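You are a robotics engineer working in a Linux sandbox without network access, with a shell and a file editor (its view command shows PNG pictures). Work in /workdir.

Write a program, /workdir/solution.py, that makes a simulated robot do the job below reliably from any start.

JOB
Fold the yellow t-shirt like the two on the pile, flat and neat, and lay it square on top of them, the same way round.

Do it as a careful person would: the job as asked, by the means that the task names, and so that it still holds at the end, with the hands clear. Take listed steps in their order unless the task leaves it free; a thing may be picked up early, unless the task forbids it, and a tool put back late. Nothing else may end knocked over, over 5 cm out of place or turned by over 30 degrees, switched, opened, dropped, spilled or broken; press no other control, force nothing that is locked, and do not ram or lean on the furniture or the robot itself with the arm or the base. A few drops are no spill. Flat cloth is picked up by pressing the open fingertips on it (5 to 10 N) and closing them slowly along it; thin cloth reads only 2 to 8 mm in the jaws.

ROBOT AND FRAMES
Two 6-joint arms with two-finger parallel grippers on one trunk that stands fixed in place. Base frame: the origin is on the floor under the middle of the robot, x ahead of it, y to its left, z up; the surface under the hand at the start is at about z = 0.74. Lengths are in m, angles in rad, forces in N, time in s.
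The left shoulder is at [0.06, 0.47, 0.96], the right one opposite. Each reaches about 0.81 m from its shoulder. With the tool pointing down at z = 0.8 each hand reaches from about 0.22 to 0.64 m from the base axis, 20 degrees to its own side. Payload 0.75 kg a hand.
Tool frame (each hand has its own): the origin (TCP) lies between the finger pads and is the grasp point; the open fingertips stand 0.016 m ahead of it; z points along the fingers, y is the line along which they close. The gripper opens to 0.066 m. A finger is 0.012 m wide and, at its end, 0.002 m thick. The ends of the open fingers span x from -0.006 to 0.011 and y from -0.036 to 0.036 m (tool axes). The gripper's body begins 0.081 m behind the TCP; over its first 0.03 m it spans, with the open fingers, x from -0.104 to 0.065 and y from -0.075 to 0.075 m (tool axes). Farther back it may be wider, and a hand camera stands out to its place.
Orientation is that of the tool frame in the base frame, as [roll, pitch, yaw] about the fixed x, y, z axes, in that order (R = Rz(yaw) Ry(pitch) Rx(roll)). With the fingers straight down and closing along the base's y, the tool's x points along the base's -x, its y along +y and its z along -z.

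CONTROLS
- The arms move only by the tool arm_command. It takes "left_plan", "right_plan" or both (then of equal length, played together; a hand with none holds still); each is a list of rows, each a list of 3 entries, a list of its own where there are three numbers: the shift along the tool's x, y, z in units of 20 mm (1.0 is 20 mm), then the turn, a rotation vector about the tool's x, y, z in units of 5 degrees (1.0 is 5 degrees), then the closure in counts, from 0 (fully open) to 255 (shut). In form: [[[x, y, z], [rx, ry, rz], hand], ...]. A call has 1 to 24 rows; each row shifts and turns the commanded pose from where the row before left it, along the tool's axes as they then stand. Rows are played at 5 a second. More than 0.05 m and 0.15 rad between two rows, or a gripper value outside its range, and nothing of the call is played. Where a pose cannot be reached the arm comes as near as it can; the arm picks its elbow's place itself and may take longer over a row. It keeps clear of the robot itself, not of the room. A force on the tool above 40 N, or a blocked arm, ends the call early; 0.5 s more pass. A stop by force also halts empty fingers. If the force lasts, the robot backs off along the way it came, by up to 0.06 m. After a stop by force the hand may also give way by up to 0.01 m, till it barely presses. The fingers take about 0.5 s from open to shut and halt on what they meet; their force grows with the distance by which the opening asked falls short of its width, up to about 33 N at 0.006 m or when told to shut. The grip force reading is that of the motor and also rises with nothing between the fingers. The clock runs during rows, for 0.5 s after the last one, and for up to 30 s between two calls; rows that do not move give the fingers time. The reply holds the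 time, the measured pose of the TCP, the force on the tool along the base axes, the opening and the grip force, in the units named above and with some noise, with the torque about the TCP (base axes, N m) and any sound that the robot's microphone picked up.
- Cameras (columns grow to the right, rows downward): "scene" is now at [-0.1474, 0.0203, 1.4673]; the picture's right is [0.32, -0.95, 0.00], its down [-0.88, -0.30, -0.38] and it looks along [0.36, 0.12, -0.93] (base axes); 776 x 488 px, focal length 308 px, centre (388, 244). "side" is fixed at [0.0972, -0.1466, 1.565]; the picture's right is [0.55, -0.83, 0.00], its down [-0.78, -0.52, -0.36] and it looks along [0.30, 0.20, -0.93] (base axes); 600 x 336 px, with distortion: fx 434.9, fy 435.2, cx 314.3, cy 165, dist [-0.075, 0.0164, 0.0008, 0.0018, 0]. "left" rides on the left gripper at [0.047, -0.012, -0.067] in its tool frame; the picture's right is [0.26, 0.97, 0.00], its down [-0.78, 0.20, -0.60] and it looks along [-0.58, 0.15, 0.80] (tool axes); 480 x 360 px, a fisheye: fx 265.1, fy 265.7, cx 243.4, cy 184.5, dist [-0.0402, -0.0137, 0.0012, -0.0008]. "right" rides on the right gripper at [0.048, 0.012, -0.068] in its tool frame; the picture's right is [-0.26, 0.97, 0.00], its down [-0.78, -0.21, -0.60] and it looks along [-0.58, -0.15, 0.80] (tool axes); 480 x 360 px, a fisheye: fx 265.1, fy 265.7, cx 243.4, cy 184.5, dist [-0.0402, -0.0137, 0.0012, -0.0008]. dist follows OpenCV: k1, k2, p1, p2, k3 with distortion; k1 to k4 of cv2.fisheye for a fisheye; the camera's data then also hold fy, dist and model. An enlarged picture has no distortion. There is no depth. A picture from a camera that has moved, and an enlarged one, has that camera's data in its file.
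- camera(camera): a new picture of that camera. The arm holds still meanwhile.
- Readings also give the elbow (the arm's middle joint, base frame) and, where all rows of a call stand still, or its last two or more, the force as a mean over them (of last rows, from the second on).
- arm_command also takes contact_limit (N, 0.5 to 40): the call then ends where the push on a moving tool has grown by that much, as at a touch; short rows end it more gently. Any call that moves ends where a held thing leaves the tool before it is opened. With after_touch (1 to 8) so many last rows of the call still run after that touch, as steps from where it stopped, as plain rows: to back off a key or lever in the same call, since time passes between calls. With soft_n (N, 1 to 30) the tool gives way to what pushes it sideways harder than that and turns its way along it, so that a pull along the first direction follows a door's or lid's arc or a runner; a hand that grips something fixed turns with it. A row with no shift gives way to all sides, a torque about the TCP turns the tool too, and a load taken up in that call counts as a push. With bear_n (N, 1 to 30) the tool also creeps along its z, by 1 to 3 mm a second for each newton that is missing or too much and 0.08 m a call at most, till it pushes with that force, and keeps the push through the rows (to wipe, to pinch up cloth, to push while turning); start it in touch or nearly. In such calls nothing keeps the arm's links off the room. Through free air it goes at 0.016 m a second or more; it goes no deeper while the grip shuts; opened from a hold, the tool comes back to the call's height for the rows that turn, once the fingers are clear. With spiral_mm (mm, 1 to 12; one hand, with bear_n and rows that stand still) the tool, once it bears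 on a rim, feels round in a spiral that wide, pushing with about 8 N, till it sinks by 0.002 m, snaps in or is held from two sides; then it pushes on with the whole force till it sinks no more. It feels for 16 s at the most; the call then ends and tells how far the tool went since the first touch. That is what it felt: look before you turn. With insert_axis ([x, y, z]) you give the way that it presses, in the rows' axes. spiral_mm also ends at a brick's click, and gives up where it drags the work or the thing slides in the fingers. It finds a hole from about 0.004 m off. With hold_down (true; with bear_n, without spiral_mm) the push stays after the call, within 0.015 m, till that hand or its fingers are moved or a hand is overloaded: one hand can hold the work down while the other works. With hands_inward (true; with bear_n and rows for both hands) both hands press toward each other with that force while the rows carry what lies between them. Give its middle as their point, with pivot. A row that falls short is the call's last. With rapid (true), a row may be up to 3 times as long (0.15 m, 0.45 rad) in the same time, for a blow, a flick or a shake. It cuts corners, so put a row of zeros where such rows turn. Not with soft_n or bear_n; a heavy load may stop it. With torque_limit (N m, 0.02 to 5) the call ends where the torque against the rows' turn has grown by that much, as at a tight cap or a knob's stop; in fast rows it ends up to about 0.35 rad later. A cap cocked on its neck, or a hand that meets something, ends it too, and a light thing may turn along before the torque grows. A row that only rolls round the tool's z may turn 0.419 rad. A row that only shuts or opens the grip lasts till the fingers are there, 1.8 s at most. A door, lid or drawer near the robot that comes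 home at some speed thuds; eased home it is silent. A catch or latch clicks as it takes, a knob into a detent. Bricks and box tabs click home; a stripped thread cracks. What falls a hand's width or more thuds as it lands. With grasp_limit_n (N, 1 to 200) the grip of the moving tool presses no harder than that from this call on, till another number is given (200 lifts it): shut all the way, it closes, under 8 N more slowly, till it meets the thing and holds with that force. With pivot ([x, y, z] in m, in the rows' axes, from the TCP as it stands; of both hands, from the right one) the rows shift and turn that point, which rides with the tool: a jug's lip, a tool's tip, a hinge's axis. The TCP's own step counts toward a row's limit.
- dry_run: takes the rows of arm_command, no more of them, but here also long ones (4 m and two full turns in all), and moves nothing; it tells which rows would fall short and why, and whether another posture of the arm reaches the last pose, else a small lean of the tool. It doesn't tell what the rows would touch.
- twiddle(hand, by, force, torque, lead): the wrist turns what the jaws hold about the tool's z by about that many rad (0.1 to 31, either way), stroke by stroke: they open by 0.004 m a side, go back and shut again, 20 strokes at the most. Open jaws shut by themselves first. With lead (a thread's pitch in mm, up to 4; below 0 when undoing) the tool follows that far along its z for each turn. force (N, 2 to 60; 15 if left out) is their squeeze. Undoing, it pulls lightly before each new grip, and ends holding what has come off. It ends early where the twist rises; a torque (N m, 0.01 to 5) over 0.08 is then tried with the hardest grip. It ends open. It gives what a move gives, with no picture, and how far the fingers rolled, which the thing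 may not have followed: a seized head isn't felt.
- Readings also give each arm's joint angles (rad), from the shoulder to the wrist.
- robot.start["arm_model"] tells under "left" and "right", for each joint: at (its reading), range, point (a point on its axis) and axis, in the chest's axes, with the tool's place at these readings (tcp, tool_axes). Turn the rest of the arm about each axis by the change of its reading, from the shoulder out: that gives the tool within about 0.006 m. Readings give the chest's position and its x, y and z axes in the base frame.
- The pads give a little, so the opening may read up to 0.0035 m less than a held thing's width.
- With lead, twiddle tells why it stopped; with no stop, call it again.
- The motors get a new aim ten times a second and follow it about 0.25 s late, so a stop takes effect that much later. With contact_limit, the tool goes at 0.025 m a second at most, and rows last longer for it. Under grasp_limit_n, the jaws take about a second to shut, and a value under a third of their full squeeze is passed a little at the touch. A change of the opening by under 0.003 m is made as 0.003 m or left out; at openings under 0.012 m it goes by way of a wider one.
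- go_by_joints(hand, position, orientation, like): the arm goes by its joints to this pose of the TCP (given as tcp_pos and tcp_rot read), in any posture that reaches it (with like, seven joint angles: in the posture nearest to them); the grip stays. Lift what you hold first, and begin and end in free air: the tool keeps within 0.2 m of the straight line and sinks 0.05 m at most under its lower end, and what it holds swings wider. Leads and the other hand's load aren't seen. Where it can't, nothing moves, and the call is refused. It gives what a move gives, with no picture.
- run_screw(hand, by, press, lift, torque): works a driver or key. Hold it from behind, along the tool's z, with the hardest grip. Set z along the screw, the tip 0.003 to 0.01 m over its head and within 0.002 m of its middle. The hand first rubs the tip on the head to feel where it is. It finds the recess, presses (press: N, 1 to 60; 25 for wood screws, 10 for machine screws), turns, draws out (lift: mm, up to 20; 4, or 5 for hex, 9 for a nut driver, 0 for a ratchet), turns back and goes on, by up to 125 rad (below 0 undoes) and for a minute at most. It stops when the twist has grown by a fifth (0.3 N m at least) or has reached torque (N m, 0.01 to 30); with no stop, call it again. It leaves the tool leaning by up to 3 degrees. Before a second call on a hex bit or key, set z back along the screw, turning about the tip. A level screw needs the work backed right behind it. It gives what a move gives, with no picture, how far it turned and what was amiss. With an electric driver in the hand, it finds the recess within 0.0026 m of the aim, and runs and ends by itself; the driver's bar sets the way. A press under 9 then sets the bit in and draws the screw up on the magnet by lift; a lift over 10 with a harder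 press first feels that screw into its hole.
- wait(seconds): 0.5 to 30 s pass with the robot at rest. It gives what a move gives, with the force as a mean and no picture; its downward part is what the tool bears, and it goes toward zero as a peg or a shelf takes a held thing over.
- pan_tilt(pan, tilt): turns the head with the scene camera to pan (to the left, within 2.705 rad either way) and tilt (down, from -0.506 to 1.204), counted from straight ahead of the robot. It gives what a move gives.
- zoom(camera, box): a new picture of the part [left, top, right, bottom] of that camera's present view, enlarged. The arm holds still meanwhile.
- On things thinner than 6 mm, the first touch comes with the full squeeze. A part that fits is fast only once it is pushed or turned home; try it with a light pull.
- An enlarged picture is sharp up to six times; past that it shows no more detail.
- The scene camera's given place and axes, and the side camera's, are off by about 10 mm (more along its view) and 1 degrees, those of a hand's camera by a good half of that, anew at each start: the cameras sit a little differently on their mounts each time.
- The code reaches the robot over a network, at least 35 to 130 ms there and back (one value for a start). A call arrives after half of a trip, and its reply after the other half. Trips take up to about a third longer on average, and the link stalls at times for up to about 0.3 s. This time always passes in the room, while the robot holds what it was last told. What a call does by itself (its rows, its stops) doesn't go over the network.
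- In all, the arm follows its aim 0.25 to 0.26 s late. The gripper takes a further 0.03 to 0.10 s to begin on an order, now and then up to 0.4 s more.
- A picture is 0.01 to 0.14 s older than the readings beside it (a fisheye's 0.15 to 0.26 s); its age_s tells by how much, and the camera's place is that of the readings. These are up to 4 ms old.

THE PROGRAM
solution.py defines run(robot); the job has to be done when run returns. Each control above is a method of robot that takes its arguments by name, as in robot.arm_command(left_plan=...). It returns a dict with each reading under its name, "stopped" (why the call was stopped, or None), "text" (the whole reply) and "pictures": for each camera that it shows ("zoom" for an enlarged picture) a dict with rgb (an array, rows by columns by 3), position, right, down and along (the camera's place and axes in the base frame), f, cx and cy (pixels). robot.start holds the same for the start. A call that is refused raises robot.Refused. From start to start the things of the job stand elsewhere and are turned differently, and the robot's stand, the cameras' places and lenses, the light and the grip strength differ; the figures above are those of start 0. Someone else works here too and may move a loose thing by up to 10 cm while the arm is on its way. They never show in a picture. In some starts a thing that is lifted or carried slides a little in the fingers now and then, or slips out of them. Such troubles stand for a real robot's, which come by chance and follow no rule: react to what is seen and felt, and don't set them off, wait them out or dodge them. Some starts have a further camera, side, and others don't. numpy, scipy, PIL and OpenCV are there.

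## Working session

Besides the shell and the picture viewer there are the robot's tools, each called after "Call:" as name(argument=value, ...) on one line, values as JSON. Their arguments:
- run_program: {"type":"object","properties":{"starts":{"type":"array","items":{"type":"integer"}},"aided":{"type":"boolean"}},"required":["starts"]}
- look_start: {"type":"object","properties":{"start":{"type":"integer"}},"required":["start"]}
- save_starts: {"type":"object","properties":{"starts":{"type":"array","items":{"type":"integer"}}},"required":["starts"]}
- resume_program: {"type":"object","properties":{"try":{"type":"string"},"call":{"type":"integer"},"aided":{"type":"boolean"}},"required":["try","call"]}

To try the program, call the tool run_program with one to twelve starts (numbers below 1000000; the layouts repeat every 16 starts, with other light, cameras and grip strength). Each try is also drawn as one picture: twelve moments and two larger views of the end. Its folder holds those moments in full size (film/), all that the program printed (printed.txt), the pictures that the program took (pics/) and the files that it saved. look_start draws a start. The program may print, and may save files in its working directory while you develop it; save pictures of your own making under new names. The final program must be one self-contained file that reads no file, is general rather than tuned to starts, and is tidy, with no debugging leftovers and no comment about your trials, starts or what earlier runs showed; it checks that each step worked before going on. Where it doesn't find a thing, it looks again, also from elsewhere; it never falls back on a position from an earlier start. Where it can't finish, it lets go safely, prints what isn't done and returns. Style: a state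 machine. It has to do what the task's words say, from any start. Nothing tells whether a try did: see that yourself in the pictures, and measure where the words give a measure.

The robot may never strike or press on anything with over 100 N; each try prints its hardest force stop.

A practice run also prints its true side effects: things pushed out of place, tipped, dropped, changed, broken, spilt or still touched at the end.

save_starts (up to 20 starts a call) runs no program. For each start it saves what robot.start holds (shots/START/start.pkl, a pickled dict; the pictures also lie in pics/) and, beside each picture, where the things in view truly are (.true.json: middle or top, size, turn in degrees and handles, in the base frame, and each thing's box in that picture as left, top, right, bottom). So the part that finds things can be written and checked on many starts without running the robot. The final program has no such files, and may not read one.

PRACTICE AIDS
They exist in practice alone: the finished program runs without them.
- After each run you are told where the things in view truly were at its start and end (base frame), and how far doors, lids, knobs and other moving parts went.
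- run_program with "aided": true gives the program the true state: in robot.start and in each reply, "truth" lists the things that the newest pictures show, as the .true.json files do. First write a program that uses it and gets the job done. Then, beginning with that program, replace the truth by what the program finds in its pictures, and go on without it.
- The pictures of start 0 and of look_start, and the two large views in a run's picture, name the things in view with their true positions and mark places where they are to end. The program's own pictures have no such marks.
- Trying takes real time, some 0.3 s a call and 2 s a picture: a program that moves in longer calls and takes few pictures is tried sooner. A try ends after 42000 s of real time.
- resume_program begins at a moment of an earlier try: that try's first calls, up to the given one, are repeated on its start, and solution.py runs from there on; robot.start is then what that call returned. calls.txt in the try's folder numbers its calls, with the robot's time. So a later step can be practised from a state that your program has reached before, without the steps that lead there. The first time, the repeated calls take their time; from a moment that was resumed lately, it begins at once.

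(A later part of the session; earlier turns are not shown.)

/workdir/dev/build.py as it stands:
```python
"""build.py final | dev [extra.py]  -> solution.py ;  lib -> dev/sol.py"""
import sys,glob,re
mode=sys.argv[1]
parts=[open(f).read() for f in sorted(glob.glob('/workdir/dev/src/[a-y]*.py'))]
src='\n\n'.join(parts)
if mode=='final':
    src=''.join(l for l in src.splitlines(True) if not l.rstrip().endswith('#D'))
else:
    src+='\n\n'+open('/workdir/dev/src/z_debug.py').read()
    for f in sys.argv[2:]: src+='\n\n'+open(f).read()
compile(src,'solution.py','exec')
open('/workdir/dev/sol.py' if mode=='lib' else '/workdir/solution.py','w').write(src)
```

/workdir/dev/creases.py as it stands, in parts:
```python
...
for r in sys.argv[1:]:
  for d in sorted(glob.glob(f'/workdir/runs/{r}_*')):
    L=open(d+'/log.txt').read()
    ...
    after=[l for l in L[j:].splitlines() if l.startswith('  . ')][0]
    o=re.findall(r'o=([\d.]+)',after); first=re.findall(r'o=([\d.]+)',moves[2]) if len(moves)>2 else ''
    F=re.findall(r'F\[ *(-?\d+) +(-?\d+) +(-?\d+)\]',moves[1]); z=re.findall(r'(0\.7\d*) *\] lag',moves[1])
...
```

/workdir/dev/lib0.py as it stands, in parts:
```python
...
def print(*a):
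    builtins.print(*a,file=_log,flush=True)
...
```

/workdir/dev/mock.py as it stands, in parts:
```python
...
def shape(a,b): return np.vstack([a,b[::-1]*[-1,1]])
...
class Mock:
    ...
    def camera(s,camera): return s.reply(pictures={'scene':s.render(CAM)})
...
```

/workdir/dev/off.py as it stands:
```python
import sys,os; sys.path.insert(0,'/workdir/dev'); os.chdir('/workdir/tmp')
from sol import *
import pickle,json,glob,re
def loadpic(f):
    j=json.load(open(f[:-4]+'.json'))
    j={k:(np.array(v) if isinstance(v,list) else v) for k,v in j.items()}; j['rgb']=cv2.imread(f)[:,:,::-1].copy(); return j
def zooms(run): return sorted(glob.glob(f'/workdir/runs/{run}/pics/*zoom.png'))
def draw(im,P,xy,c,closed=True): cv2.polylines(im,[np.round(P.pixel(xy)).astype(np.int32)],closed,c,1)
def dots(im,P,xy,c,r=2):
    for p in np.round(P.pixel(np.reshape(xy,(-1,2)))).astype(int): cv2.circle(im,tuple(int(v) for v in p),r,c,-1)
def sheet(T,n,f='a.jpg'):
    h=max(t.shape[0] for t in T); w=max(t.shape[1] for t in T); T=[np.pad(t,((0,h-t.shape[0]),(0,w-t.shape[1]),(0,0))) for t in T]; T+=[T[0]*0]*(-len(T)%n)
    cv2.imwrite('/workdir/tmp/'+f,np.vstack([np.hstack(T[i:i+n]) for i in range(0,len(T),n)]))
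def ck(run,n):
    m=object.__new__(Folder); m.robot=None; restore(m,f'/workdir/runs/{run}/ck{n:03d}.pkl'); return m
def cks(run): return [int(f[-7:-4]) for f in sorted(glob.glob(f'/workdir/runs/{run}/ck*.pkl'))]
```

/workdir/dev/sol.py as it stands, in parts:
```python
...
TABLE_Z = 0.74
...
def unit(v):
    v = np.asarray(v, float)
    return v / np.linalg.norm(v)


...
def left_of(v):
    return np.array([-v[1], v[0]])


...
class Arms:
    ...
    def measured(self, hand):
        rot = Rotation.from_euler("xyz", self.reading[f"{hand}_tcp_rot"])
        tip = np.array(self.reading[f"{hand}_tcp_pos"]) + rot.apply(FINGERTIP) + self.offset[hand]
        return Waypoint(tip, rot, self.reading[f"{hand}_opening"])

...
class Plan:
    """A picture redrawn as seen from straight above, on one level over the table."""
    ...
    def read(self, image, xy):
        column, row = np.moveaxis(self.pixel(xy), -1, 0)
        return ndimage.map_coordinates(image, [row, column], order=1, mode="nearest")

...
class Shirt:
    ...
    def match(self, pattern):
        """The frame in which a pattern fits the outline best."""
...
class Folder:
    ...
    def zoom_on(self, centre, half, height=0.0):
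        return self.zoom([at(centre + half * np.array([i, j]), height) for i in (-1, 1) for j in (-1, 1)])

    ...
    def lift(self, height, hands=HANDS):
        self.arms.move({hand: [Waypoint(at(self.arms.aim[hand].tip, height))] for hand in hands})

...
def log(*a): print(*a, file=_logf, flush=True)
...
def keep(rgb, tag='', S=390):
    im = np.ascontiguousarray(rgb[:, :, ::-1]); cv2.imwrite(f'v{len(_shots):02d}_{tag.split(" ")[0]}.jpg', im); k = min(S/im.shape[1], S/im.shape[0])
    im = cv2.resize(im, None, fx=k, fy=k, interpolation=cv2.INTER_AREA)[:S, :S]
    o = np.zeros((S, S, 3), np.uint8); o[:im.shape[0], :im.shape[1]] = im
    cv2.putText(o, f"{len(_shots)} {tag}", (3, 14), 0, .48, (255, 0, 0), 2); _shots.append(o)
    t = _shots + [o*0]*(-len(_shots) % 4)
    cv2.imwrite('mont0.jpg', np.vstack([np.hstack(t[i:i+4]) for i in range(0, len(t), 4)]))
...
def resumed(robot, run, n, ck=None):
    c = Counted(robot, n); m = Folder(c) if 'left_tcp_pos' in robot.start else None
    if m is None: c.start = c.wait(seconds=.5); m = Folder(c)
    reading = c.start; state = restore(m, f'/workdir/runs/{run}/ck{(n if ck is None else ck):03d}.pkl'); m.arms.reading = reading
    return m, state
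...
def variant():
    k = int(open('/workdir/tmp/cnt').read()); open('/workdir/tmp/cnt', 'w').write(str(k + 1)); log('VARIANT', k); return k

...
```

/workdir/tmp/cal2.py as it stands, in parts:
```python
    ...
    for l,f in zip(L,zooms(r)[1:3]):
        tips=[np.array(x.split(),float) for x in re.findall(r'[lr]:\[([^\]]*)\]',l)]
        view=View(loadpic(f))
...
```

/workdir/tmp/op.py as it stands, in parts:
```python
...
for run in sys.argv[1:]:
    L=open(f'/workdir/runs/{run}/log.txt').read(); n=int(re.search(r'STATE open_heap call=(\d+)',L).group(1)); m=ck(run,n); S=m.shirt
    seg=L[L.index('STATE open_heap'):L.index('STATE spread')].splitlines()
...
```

```bash
cd /workdir/dev; python3 - <<'E'
from off import *
T=[]
for s,tags in ((141,('packet','over','laid','flatten')),(147,('packet','over','laid','flatten')),(140,('packet','over','laid')),(144,('assess','hang'))):
    fs=sorted(glob.glob(f'/workdir/runs/054_start{s}/v*.jpg'))
    for f in [f for f in fs if f[:-4].split('_')[-1] in tags][:9]:
        im=cv2.imread(f); k=min(380/im.shape[1],380/im.shape[0]); im=cv2.resize(im,None,fx=k,fy=k,interpolation=cv2.INTER_AREA)
        cv2.putText(im,f'{s} '+f.split('/')[-1][:-4],(3,14),0,.5,(255,0,0),2); T.append(im)
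sheet(T,5)
E
cd ../runs; for s in 141 147 150; do sed -n '/STATE take_strip/,$p' 054_start$s/log.txt | grep -v "pile ends" | cut -c1-230 | grep -v "^  \. .*r:.*o=3[0-9]\.[0-9]$"; done; sed -n '/STATE open_heap/,/STATE spread/p' 054_start144/log.txt | head -12 | cut -c1-250
```

```text
STATE take_strip call=79 t=140.5 real=2510
   pinch left meet [0.458 0.155] place [0.452 0.156] cost 0.36 fingers [-0.017 -0.479 -0.878] y [ 0.999 -0.035  0.   ] right meet [0.453 0.038] place [0.447 0.038] cost 0.37 fingers [ 0.02   0.564 -0.825] y [-0.999  0.035  0.   ]
  . t=144.7 real=2516 n=15 l:[0.45  0.158 0.789] lag[-2  3  4] F[-1  1  2] o=58.0 r:[0.448 0.033 0.786] lag[ 1 -5  1] F[ -9 -10   3] o=58.0
  . t=146.0 real=2529 n=3 l:[0.453 0.154 0.749] lag[ 0  0 11] F[-8  6 17] o=58.3 r:[0.45  0.042 0.751] lag[ 3  1 13] F[-6 -7 11] o=58.0
  . t=148.5 real=2577 n=9 l:[0.453 0.154 0.758] lag[ -6   1 -12] F[ 4 -3 -6] o=5.0 r:[0.452 0.037 0.754] lag[ -1  -4 -16] F[12 13 -8] o=6.2
STATE lay_on_pile call=83 t=148.5 real=2577
  . t=150.5 real=2608 n=7 l:[0.455 0.161 0.996] lag[ -3   0 -14] F[ 0 -1 -6] o=5.0 r:[0.451 0.032 0.992] lag[ -2   1 -18] F[ 0  2 -6] o=6.2
   pile again [-0.  0.]
  . t=153.6 real=2658 n=10 l:[ 0.438 -0.178  0.974] lag[2 2 1] F[ 2 -3  4] o=5.0 r:[ 0.476 -0.302  0.98 ] lag[-2  1  7] F[1 0 3] o=6.2
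  . t=157.0 real=2738 n=11 l:[ 0.268 -0.236  0.809] lag[ 4  3 -2] F[-6  9  8] o=5.0 r:[ 0.307 -0.36   0.807] lag[1 2 2] F[4 0 0] o=6.2
STATE flatten call=93 t=159.5 real=2776
  . t=164.7 real=2787 n=2 l:[0.234 0.497 1.006] lag[-6 -3 -4] F[-3 -4 -6] o=33.2
STATE check_pile call=100 t=176.5 real=2890
   result size [0.025 0.016] low [-0.003 -0.006] high [0.022 0.01 ] turn -9.0 out 0.009
   packet edges L [81. 97. 93. 91. 89. 86. 82. 83.] R [114. 113. 109. 102.  97.  94.  90.  86.] ends [[-104, -92, -99], [101, 105, 94]] print [ 6. -5.]
STATE finish call=103 t=179.1 real=2897
STATE take_strip call=70 t=108.2 real=1816
   pinch left meet [0.469 0.167] place [0.463 0.167] cost 0.37 fingers [-0.021 -0.479 -0.878] y [ 0.999 -0.044 -0.   ] right meet [0.463 0.045] place [0.457 0.045] cost 0.37 fingers [ 0.025  0.564 -0.825] y [-0.999  0.044  0.   ]
  . t=112.4 real=1823 n=16 l:[0.459 0.168 0.787] lag[-3  0  2] F[-6  3  4] o=57.7 r:[0.459 0.043 0.786] lag[ 1 -3  1] F[ -9 -12   3] o=58.0
  . t=113.8 real=1847 n=3 l:[0.463 0.165 0.743] lag[-2 -2  5] F[-8  4  8] o=57.7 r:[0.461 0.048 0.746] lag[5 0 8] F[-8 -9  8] o=58.0
  . t=116.2 real=1900 n=9 l:[0.468 0.165 0.761] lag[-3 -2 -9] F[10 -5 -7] o=4.5 r:[0.46  0.046 0.756] lag[ -2  -1 -14] F[14 14 -8] o=3.1
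   RETRY ['right']
  . t=118.8 real=1945 n=1 r:[0.462 0.044 0.755] lag[ -1  -3 -15] F[14 15 -8] o=58.0
  . t=119.9 real=1966 n=3 r:[0.46  0.052 0.747] lag[3 1 9] F[ -9 -11   9] o=57.7
  . t=122.4 real=2027 n=9 r:[0.461 0.05  0.755] lag[ -2  -1 -15] F[13 14 -8] o=3.4
   RETRY ['right']
  . t=123.7 real=2050 n=1 r:[0.465 0.049 0.771] lag[ 2 -2  1] F[-15 -14   3] o=58.5
  . t=124.8 real=2072 n=3 r:[0.46  0.055 0.745] lag[3 0 7] F[-10 -12   9] o=58.5
  . t=127.2 real=2147 n=9 r:[0.462 0.054 0.754] lag[ -1  -1 -16] F[16 16 -8] o=4.2
STATE lay_on_pile call=80 t=127.2 real=2147
  . t=129.2 real=2203 n=7 l:[0.462 0.164 0.996] lag[ -7  -9 -14] F[ 0 -4 -6] o=4.2 r:[0.457 0.046 0.993] lag[ -6   7 -17] F[ 0  4 -6] o=4.2
   pile again [-0. -0.]
  . t=132.6 real=2288 n=12 l:[ 0.431 -0.214  0.973] lag[-7 -4  0] F[ 1 -2  3] o=4.2 r:[ 0.463 -0.333  0.979] lag[-1  8  6] F[2 3 4] o=4.2
  . t=135.6 real=2362 n=11 l:[ 0.257 -0.247  0.81 ] lag[-3 -1  0] F[-6 11  6] o=4.2 r:[ 0.29  -0.371  0.809] lag[4 7 4] F[4 2 3] o=4.2
STATE flatten call=90 t=137.5 real=2399
  . t=142.8 real=2413 n=2 l:[0.236 0.497 1.005] lag[-4 -3 -5] F[-3 -3 -6] o=33.0
STATE check_pile call=97 t=154.3 real=2518
   result size [0.011 0.026] low [-0.011  0.007] high [0.001 0.032] turn -8.0 out 0.008
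   packet edges L [ 88.  93.  91.  91.  92.  94.  96. 101.] R [73. 88. 90. 84. 89. 89. 88. 83.] ends [[-83, -86, -85], [113, 122, 129]] print [16.  6.]
STATE finish call=100 t=156.8 real=2525
STATE take_strip call=44 t=63.6 real=1089
   pinch left meet [0.449 0.166] place [0.443 0.166] cost 0.36 fingers [-0.008 -0.479 -0.878] y [ 1.    -0.017 -0.   ] right meet [0.447 0.042] place [0.441 0.042] cost 0.37 fingers [ 0.01   0.565 -0.825] y [-1.     0.017  0.   ]
  . t=67.7 real=1098 n=15 l:[0.443 0.166 0.792] lag[0 0 7] F[-2  2  3] o=58.2 r:[0.442 0.039 0.788] lag[ 1 -3  3] F[-9 -9  3] o=58.0
  . t=69.0 real=1123 n=3 l:[0.444 0.165 0.748] lag[ 2 -2 10] F[-4  3 10] o=58.0 r:[0.443 0.041 0.743] lag[ 3 -3  5] F[ -9 -10   6] o=58.0
  . t=72.0 real=1246 n=9 l:[0.446 0.165 0.763] lag[-3 -1 -7] F[ 6 -3 -7] o=6.7 r:[0.442 0.041 0.756] lag[ -3  -3 -14] F[13 13 -8] o=6.3
STATE lay_on_pile call=48 t=72.0 real=1246
  . t=74.2 real=1320 n=8 l:[0.445 0.167 1.001] lag[-4 -5 -9] F[ 0 -2 -6] o=6.6 r:[0.443 0.037 0.992] lag[ -4   1 -18] F[ 1  2 -7] o=6.1
   pile again [0. 0.]
  . t=77.5 real=1429 n=11 l:[ 0.513 -0.149  0.972] lag[-7 -6 -1] F[-15  13   1] o=6.6 r:[ 0.485 -0.275  0.977] lag[-3  1  4] F[1 0 3] o=6.1
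  . t=80.8 real=1533 n=12 l:[ 0.344 -0.1    0.801] lag[  1   0 -10] F[ 10 -11  -6] o=6.5 r:[ 0.314 -0.23   0.809] lag[3 3 4] F[ 5  2 -4] o=6.1
STATE flatten call=58 t=82.8 real=1585
  . t=87.5 real=1598 n=2 l:[0.239 0.497 1.007] lag[-1 -3 -3] F[-3 -3 -5] o=32.5
STATE check_pile call=65 t=98.9 real=1734
   result size [0.029 0.016] low [-0.015  0.001] high [0.013 0.017] turn 0.0 out 0.009
   packet edges L [102. 100.  99.  95.  93.  91.  91.  89.] R [97. 99. 96. 99. 95. 92. 89. 87.] ends [[-91, -92, -93], [102, 110, 106]] print [ -1. -13.]
STATE finish call=68 t=101.3 real=1743
STATE open_heap call=12 t=11.2 real=35
   pinch left meet [0.321 0.028] place [0.316 0.026] cost 0.10 fingers [ 0.121 -0.27  -0.955] y [ 0.912  0.41  -0.   ] right meet [ 0.446 -0.145] place [ 0.452 -0.147] cost 0.52 fingers [ 0.024  0.097 -0.995] y [-0.971  0.241  0.   ]
  . t=14.8 real=44 n=12 l:[0.316 0.03  0.791] lag[1 4 6] F[-4  6  3] o=40.0 r:[ 0.453 -0.146  0.788] lag[1 1 3] F[-4 -3  2] o=45.0
  . t=16.1 real=98 n=3 l:[0.317 0.025 0.741] lag[2 2 3] F[-4  8  5] o=40.0 r:[ 0.455 -0.145  0.744] lag[3 3 6] F[-4 -3  8] o=45.0
  . t=18.5 real=242 n=9 l:[0.319 0.026 0.761] lag[-1  0 -9] F[ 6 -9 -7] o=3.6 r:[ 0.445 -0.145  0.761] lag[-1  0 -9] F[ 9  7 -6] o=0.0
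   RETRY ['right']
  . t=19.7 real=299 n=1 r:[ 0.445 -0.144  0.772] lag[-1  2  2] F[-9 -6  2] o=44.9
  . t=20.9 real=343 n=3 r:[ 0.449 -0.14   0.743] lag[-1  0  5] F[-6 -6  8] o=45.0
  . t=23.2 real=441 n=9 r:[ 0.443 -0.138  0.76 ] lag[ -1   2 -10] F[10  7 -5] o=2.7
STATE spread call=19 t=23.2 real=441
STATE open_heap call=50 t=57.8 real=1271
   pinch left meet [0.314 0.278] place [0.309 0.274] cost 0.17 fingers [ 0.159 -0.249 -0.955] y [ 0.843  0.538 -0.   ] right meet [0.448 0.038] place [0.454 0.038] cost 0.50 fingers [ 0.035  0.478 -0.878] y [-0.997  0.073 -0.   ]
```

View /workdir/tmp/a.jpg

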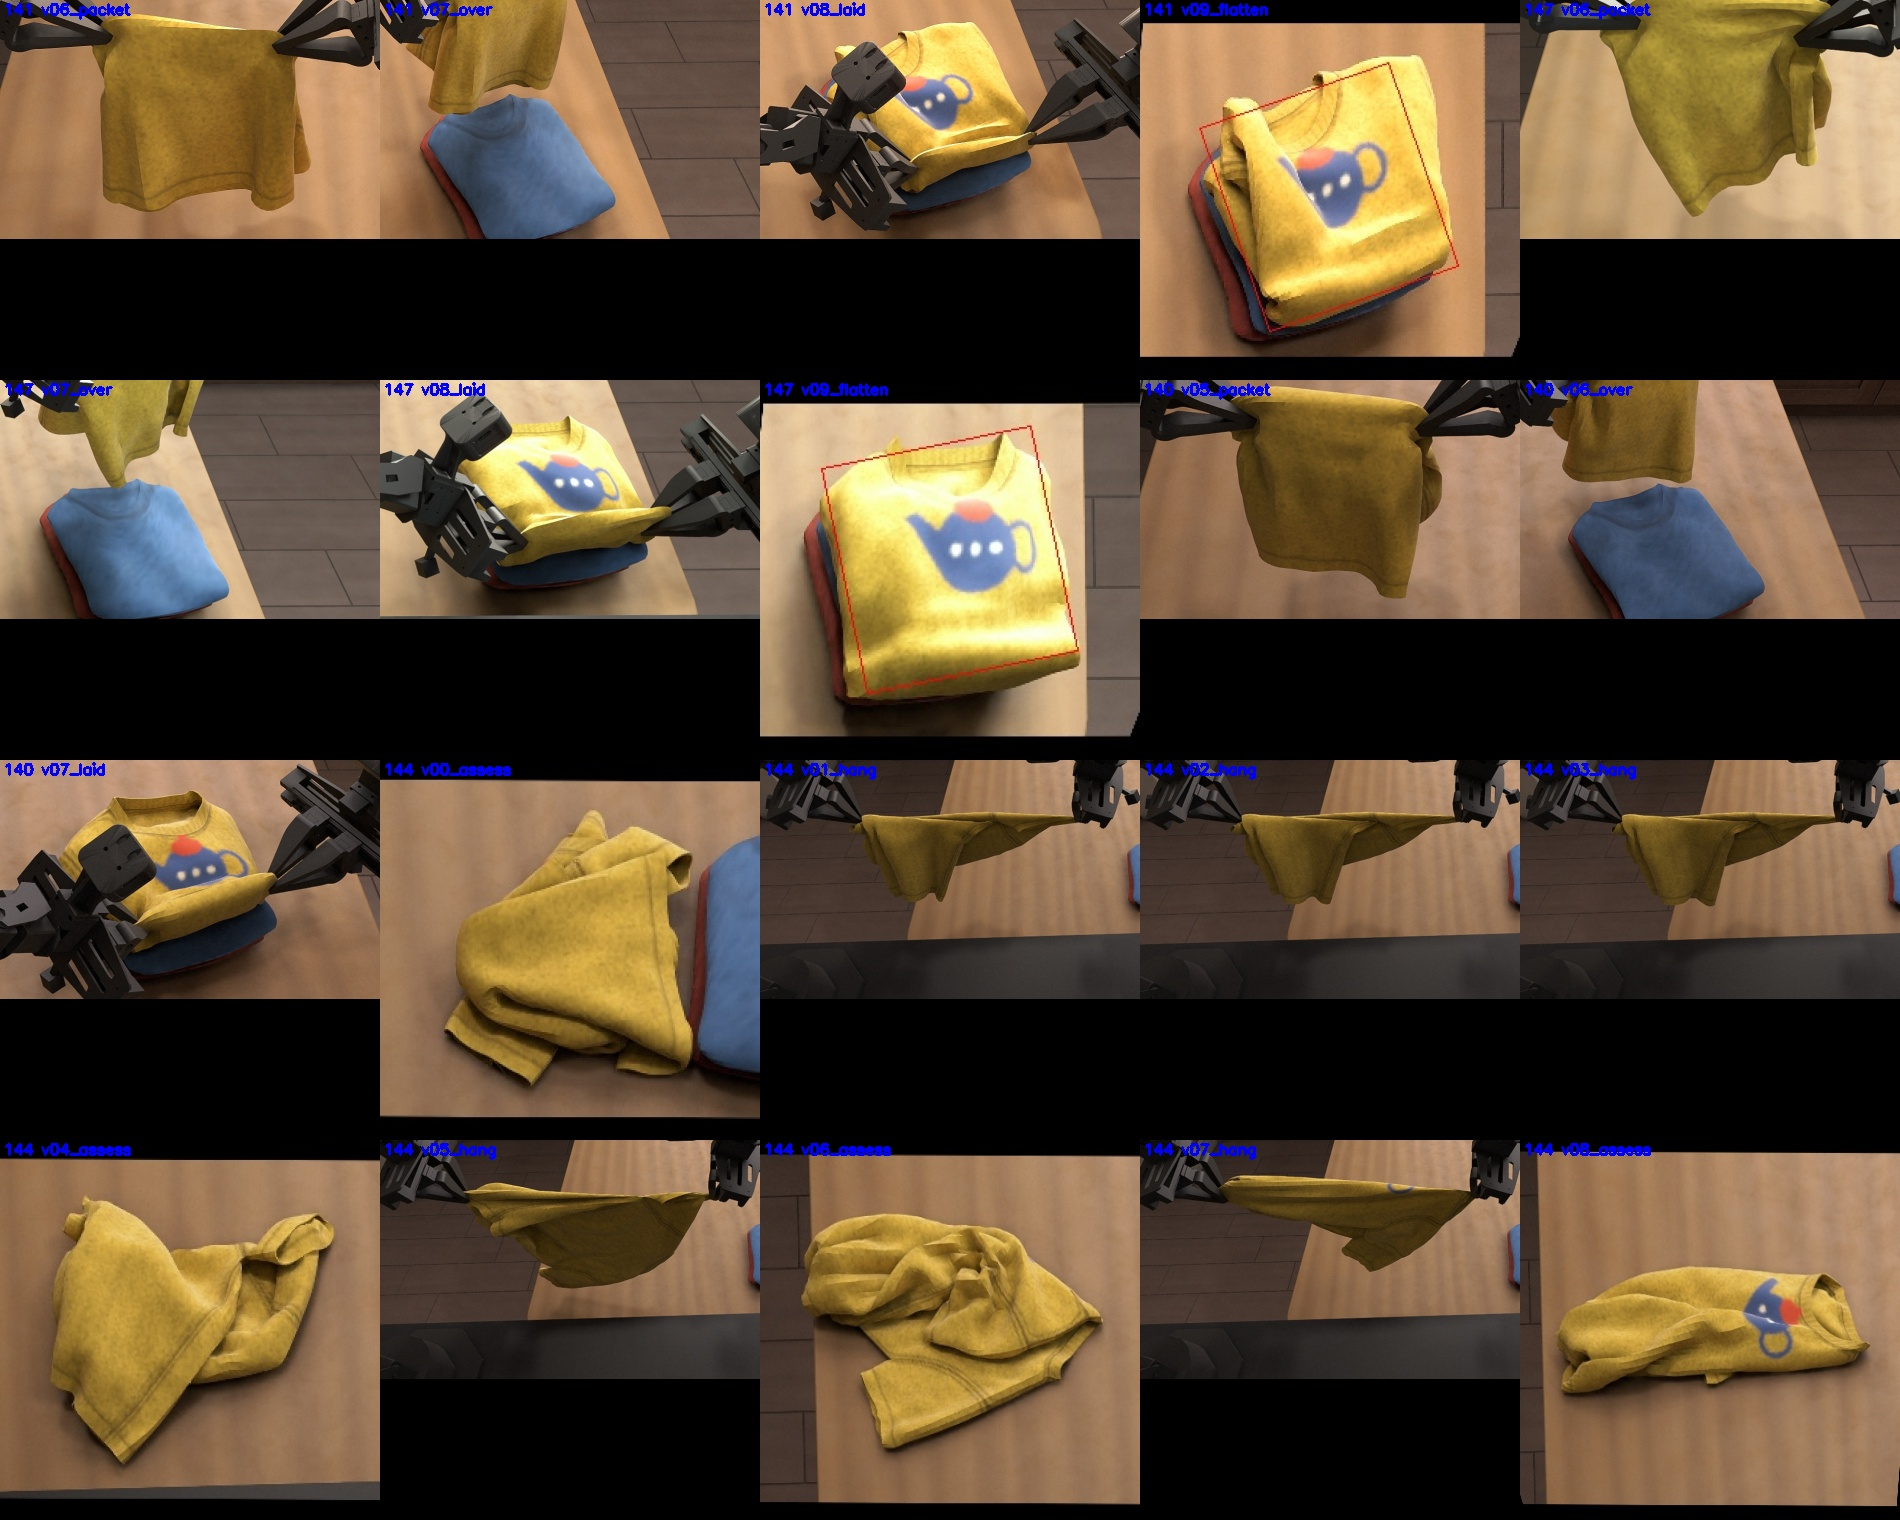

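```bash
cd /workdir/dev; cat > feet.py <<'E'
"""feet.py RUN... : first heap grips drawn on the heap"""
from off import *
T=[]; R=[]
for r in sys.argv[1:]:
  for d in sorted(glob.glob(f'/workdir/runs/{r}' if '_' in r else f'/workdir/runs/{r}_*')):
    L=open(d+'/log.txt').read(); i=L.find('STATE open_heap')
    if i<0 or 'STATE spread' not in L: continue
    n=int(re.match(r'STATE open_heap call=(\d+)',L[i:]).group(1)); seg=L[i:L.find('STATE spread',i)]
    pin=re.findall(r'(left|right) meet \[([^\]]*)\] place \[([^\]]*)\] cost ([\d.]+) fingers \[([^\]]*)\] y \[([^\]]*)\]',seg)
    if len(pin)<2: continue
    mv=[l for l in seg.splitlines() if l.startswith('  . ')]
    if len(mv)<3: continue
    sp=re.findall(r'span (0\.\d{3})',L[i:])[:1]; o=re.findall(r'o=([\d.]+)',mv[2])
    pos=[np.array(x.split(),float) for x in re.findall(r'[lr]:\[([^\]]*)\]',mv[1])]
    s=int(d.split('start')[-1]); ok=sp and float(sp[0])>.37
    print(r[:3],s,'L',s%16,'span',sp,'o',o,'cost',[p[3] for p in pin[:2]],'R' if 'RETRY' in seg else '')
    try: m=ck(d.split('/')[-1],n)
    except Exception: continue
    P=Plan(m.shirt.plan.view,m.shirt.plan.centre,.15,.001,.004); im=P.rgb[:,:,::-1].copy()
    for p,q,w in zip(pin,pos,(.04,.045)):
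        y=unit(np.array(p[5].split(),float)[:2]); 
        for sd in (-1,1):
            c=q[:2]+sd*y*w/2; draw(im,P,[c+left_of(y)*.006,c-left_of(y)*.006],(0,0,255),False); dots(im,P,c,(0,0,255),2)
        dots(im,P,np.array(p[1].split(),float),(255,0,0))
    cv2.putText(im,f'{s} L{s%16} {sp[0] if sp else ""} {o}',(3,13),0,.45,(255,0,0) if ok else (0,0,255),1); (T if ok else R).append(im)
sheet((R+T[::-1])[:24],6)
E
python3 feet.py 026 032 038 039 042 054 | awk '{print}' | sort -k6,6 | head -30
```

```text
039 122 L 10 span ['0.263'] o ['25.8', '22.5'] cost ['0.35', '0.35'] 
039 112 L 0 span ['0.330'] o ['3.7', '2.0'] cost ['0.09', '0.65'] 
054 144 L 0 span ['0.336'] o ['3.6', '0.0'] cost ['0.10', '0.52'] R
032 80 L 0 span ['0.381'] o ['3.2', '1.4'] cost ['0.17', '0.85'] 
032 94 L 14 span ['0.381'] o ['33.1', '33.1'] cost ['0.23', '1.69'] 
054 142 L 14 span ['0.383'] o ['4.2', '2.9'] cost ['0.21', '1.81'] 
038 103 L 7 span ['0.384'] o ['2.3', '1.9'] cost ['0.06', '0.35'] 
038 105 L 9 span ['0.384'] o ['3.8', '2.3'] cost ['0.10', '0.33'] 
038 97 L 1 span ['0.384'] o ['2.5', '2.3'] cost ['0.27', '0.21'] 
026 72 L 8 span ['0.385'] o ['2.5', '2.0'] cost ['0.13', '0.43'] 
039 111 L 15 span ['0.385'] o ['3.4', '2.6'] cost ['0.30', '0.17'] 
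039 113 L 1 span ['0.385'] o ['3.2', '3.0'] cost ['0.27', '0.21'] 
039 115 L 3 span ['0.385'] o ['3.4', '1.8'] cost ['0.18', '0.21'] 
054 149 L 5 span ['0.385'] o ['3.1', '2.5'] cost ['0.06', '0.49'] 
054 151 L 7 span ['0.385'] o ['2.7', '2.0'] cost ['0.07', '0.35'] 
026 60 L 12 span ['0.386'] o ['3.8', '0.0'] cost ['0.28', '0.18'] R
026 69 L 5 span ['0.386'] o ['2.6', '2.0'] cost ['0.06', '0.51'] 
026 78 L 14 span ['0.386'] o ['5.1', '5.8'] cost ['0.22', '1.53'] 
032 68 L 4 span ['0.386'] o ['3.1', '2.2'] cost ['0.22', '0.23'] 
032 85 L 5 span ['0.386'] o ['4.2', '2.2'] cost ['0.08', '0.52'] 
032 89 L 9 span ['0.386'] o ['3.0', '2.5'] cost ['0.09', '0.29'] 
038 107 L 11 span ['0.386'] o ['4.0', '2.1'] cost ['0.31', '0.18'] 
039 119 L 7 span ['0.386'] o ['2.7', '1.6'] cost ['0.08', '0.33'] 
039 120 L 8 span ['0.386'] o ['2.7', '1.4'] cost ['0.12', '0.37'] 
042 123 L 11 span ['0.386'] o ['4.5', '3.2'] cost ['0.30', '0.17'] 
042 128 L 0 span ['0.386'] o ['4.4', '2.2'] cost ['0.08', '0.77'] 
042 130 L 2 span ['0.386'] o ['4.2', '2.4'] cost ['0.30', '0.59'] 
042 131 L 3 span ['0.386'] o ['3.1', '2.0'] cost ['0.17', '0.21'] 
054 148 L 4 span ['0.386'] o ['2.7', '2.4'] cost ['0.21', '0.24'] 
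026 70 L 6 span ['0.387'] o ['3.1', '2.0'] cost ['0.06', '0.88'] 
```

View /workdir/tmp/a.jpg

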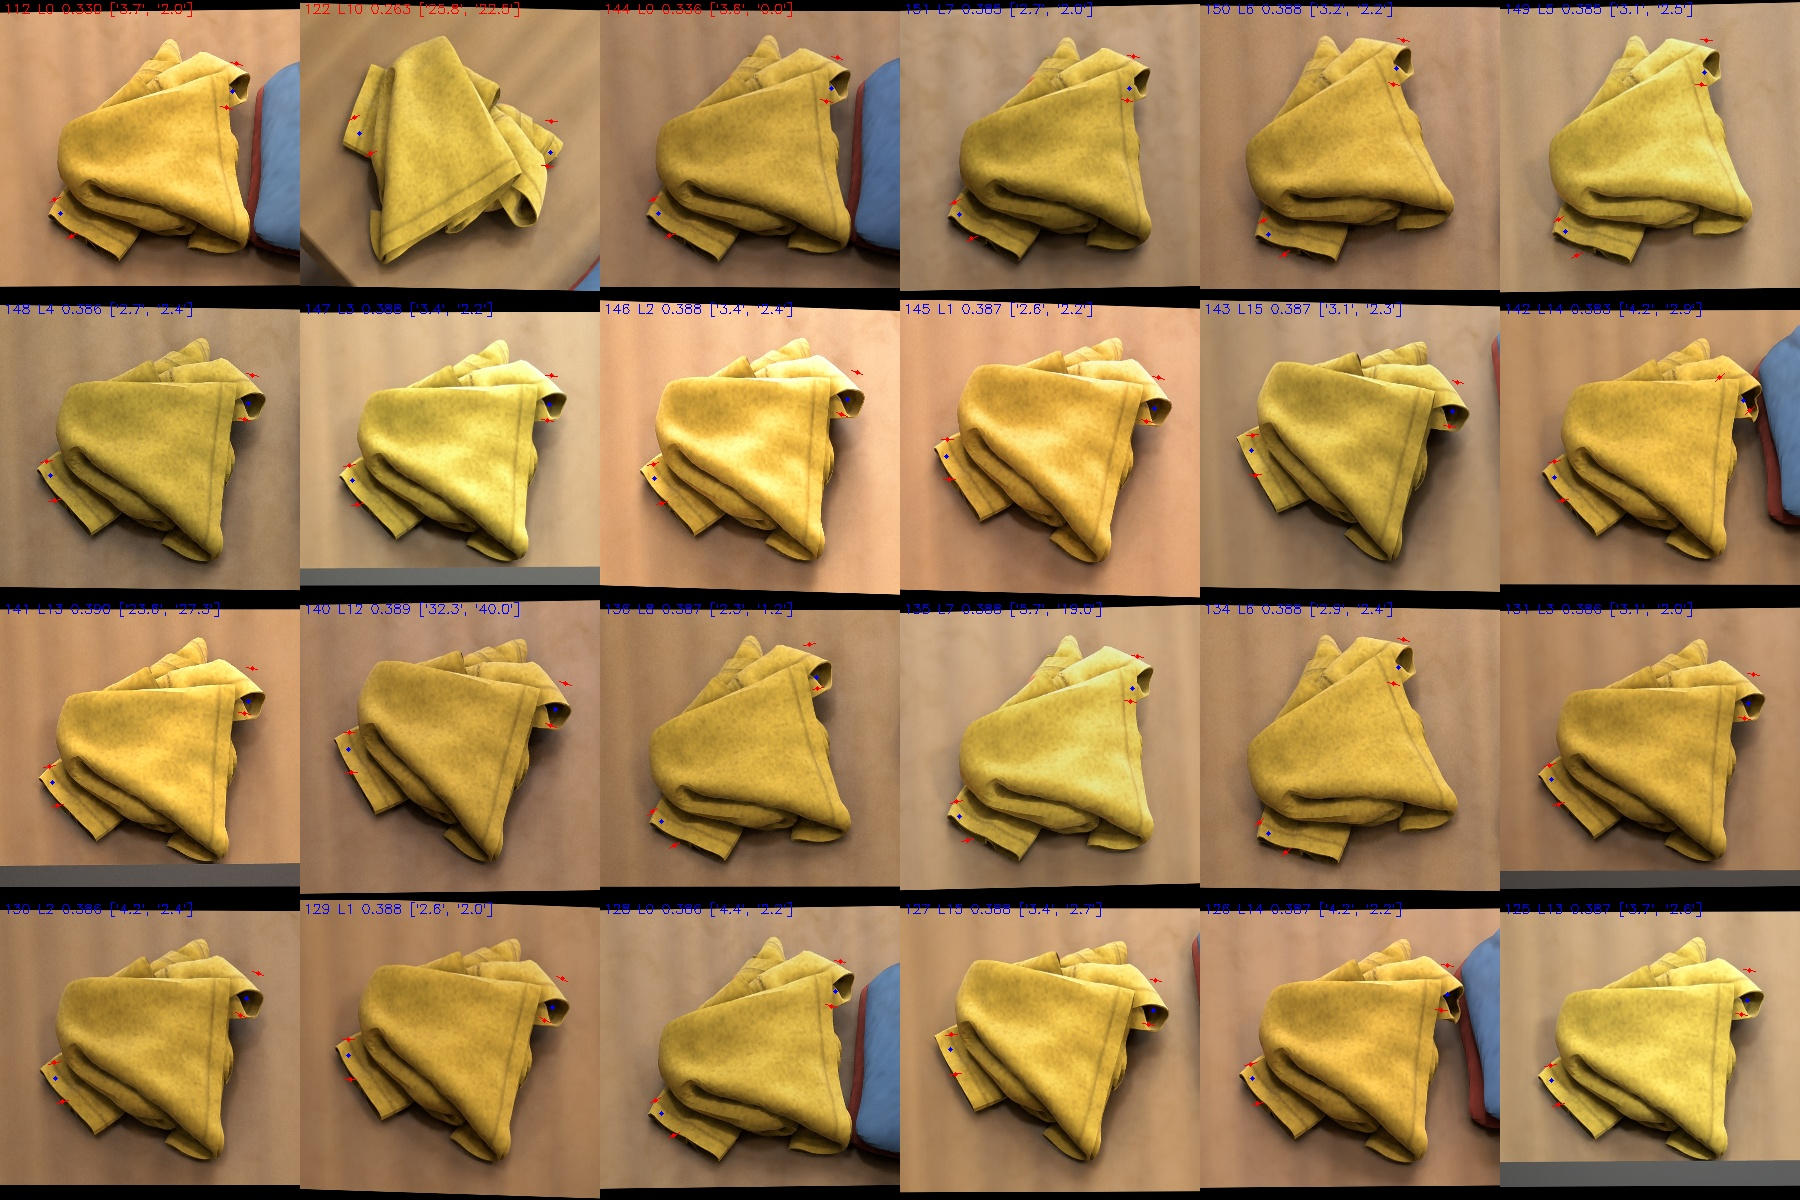

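```bash
cd /workdir
cat > dev/x_e.py <<'E'
def run(robot):
    k=variant(); G=globals()
    try:
        m,s=resumed(robot,'054_start144',19)
        def pics(tag):
            t=m.arms.measured('left').tip
            keep(m.zoom_on(t[:2]+[0,-.05],.13,t[2]-TABLE_Z-.02).rgb,tag)
            keep(m.robot.camera(camera='left')['pictures']['left']['rgb'],tag)
        pics('held')
        m.lift(.07); pics('07')
        m.lift(.13); pics('13')
        m.lift(.25); pics('25')
    except Exception:
        import traceback; log(traceback.format_exc())
E
echo 0 > tmp/cnt; python3 dev/build.py dev dev/x_par.py dev/x_e.py
```

```text
(no output)
```

Call:
resume_program(try="054_start144", call=19)

```text
start 144: the program ran to its end; ended at 27 s after 11 calls; force stops 0; side effects: child tee is still touched; picture: runs/055_start144/film.png
truly, at the start (base frame, m): yellow t-shirt middle [0.369, -0.062, 0.763], its own corners (two of the hem, then the upper outer ends) [[0.282, -0.093, 0.742], [0.359, -0.142, 0.755], [0.434, -0.143, 0.752], [0.322, 0.035, 0.741]], the middle of its top edge [0.479, -0.083, 0.755], 24% lying open; folded blue t-shirt middle [0.355, -0.245, 0.77], turned -97.0 degrees; folded red t-shirt middle [0.36, -0.241, 0.75], turned -100.0 degrees
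truly, at the end (base frame, m): yellow t-shirt middle [0.349, -0.027, 0.915], its own corners (two of the hem, then the upper outer ends) [[0.269, -0.011, 0.799], [0.364, -0.044, 0.824], [0.448, -0.138, 0.974], [0.313, 0.031, 0.977]], the middle of its top edge [0.404, -0.02, 0.801], 15% lying open; folded blue t-shirt middle [0.355, -0.245, 0.77], turned -97.0 degrees; folded red t-shirt middle [0.36, -0.241, 0.75], turned -100.0 degrees
```

View /workdir/runs/055_start144/mont0.jpg

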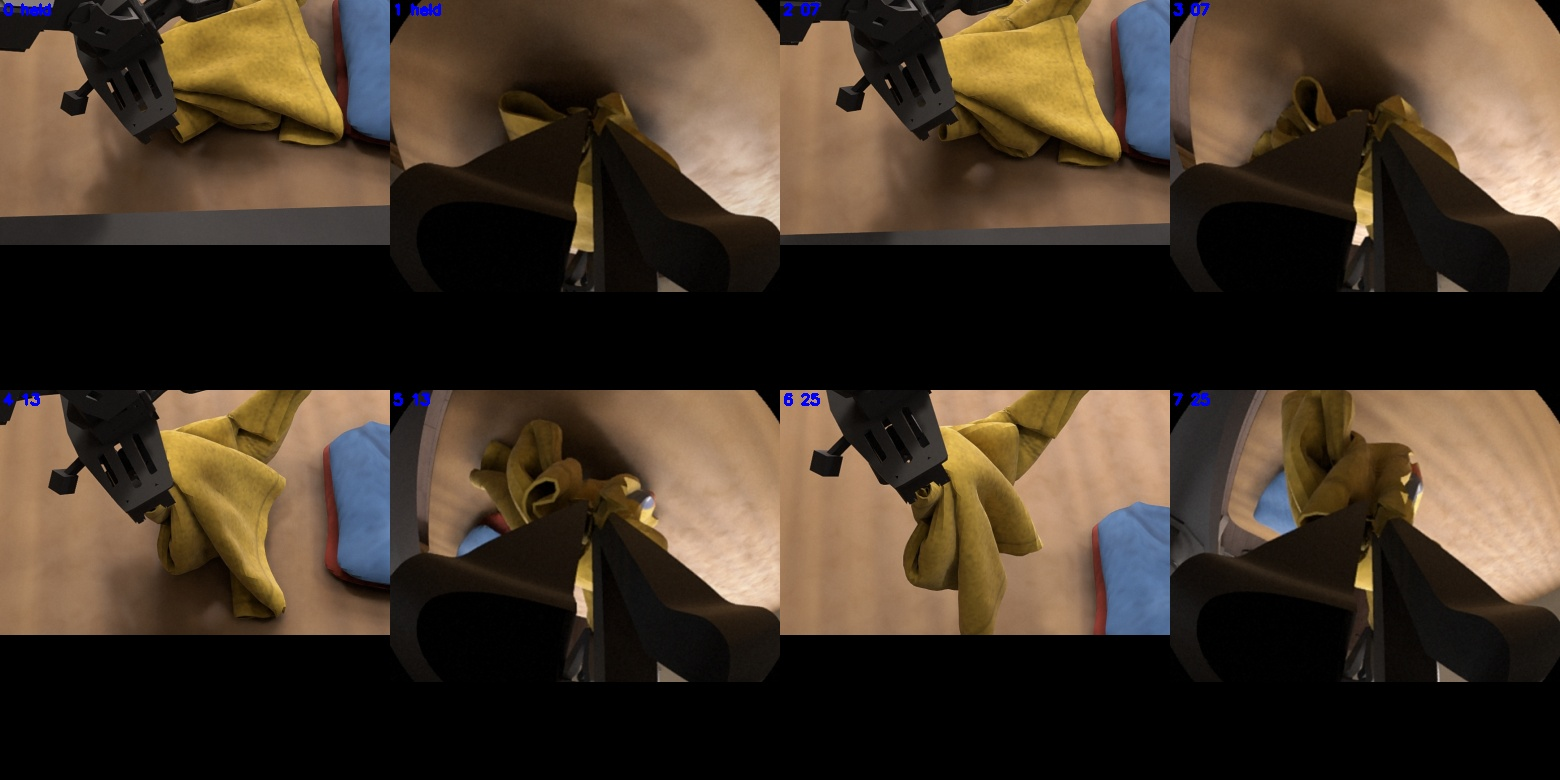

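```bash
cat /workdir/runs/055_start144/log.txt | cut -c1-200
```

```text
VARIANT 0
  . t=24.1 real=253 n=1 l:[0.317 0.028 0.798] lag[ -3   2 -12] F[ 0 -1 -6] o=3.6 r:[ 0.44  -0.14   0.798] lag[ -4  -1 -12] F[ 0  1 -5] o=2.7
  . t=25.2 real=276 n=2 l:[0.319 0.026 0.857] lag[ -1   1 -13] F[ 0 -1 -7] o=3.6 r:[ 0.44  -0.14   0.858] lag[ -4  -1 -12] F[ 0  2 -6] o=2.7
  . t=26.5 real=303 n=3 l:[0.319 0.025 0.976] lag[ -1  -1 -14] F[ 1 -2 -5] o=3.6 r:[ 0.445 -0.138  0.976] lag[  0   1 -14] F[ 3  3 -4] o=2.7
```

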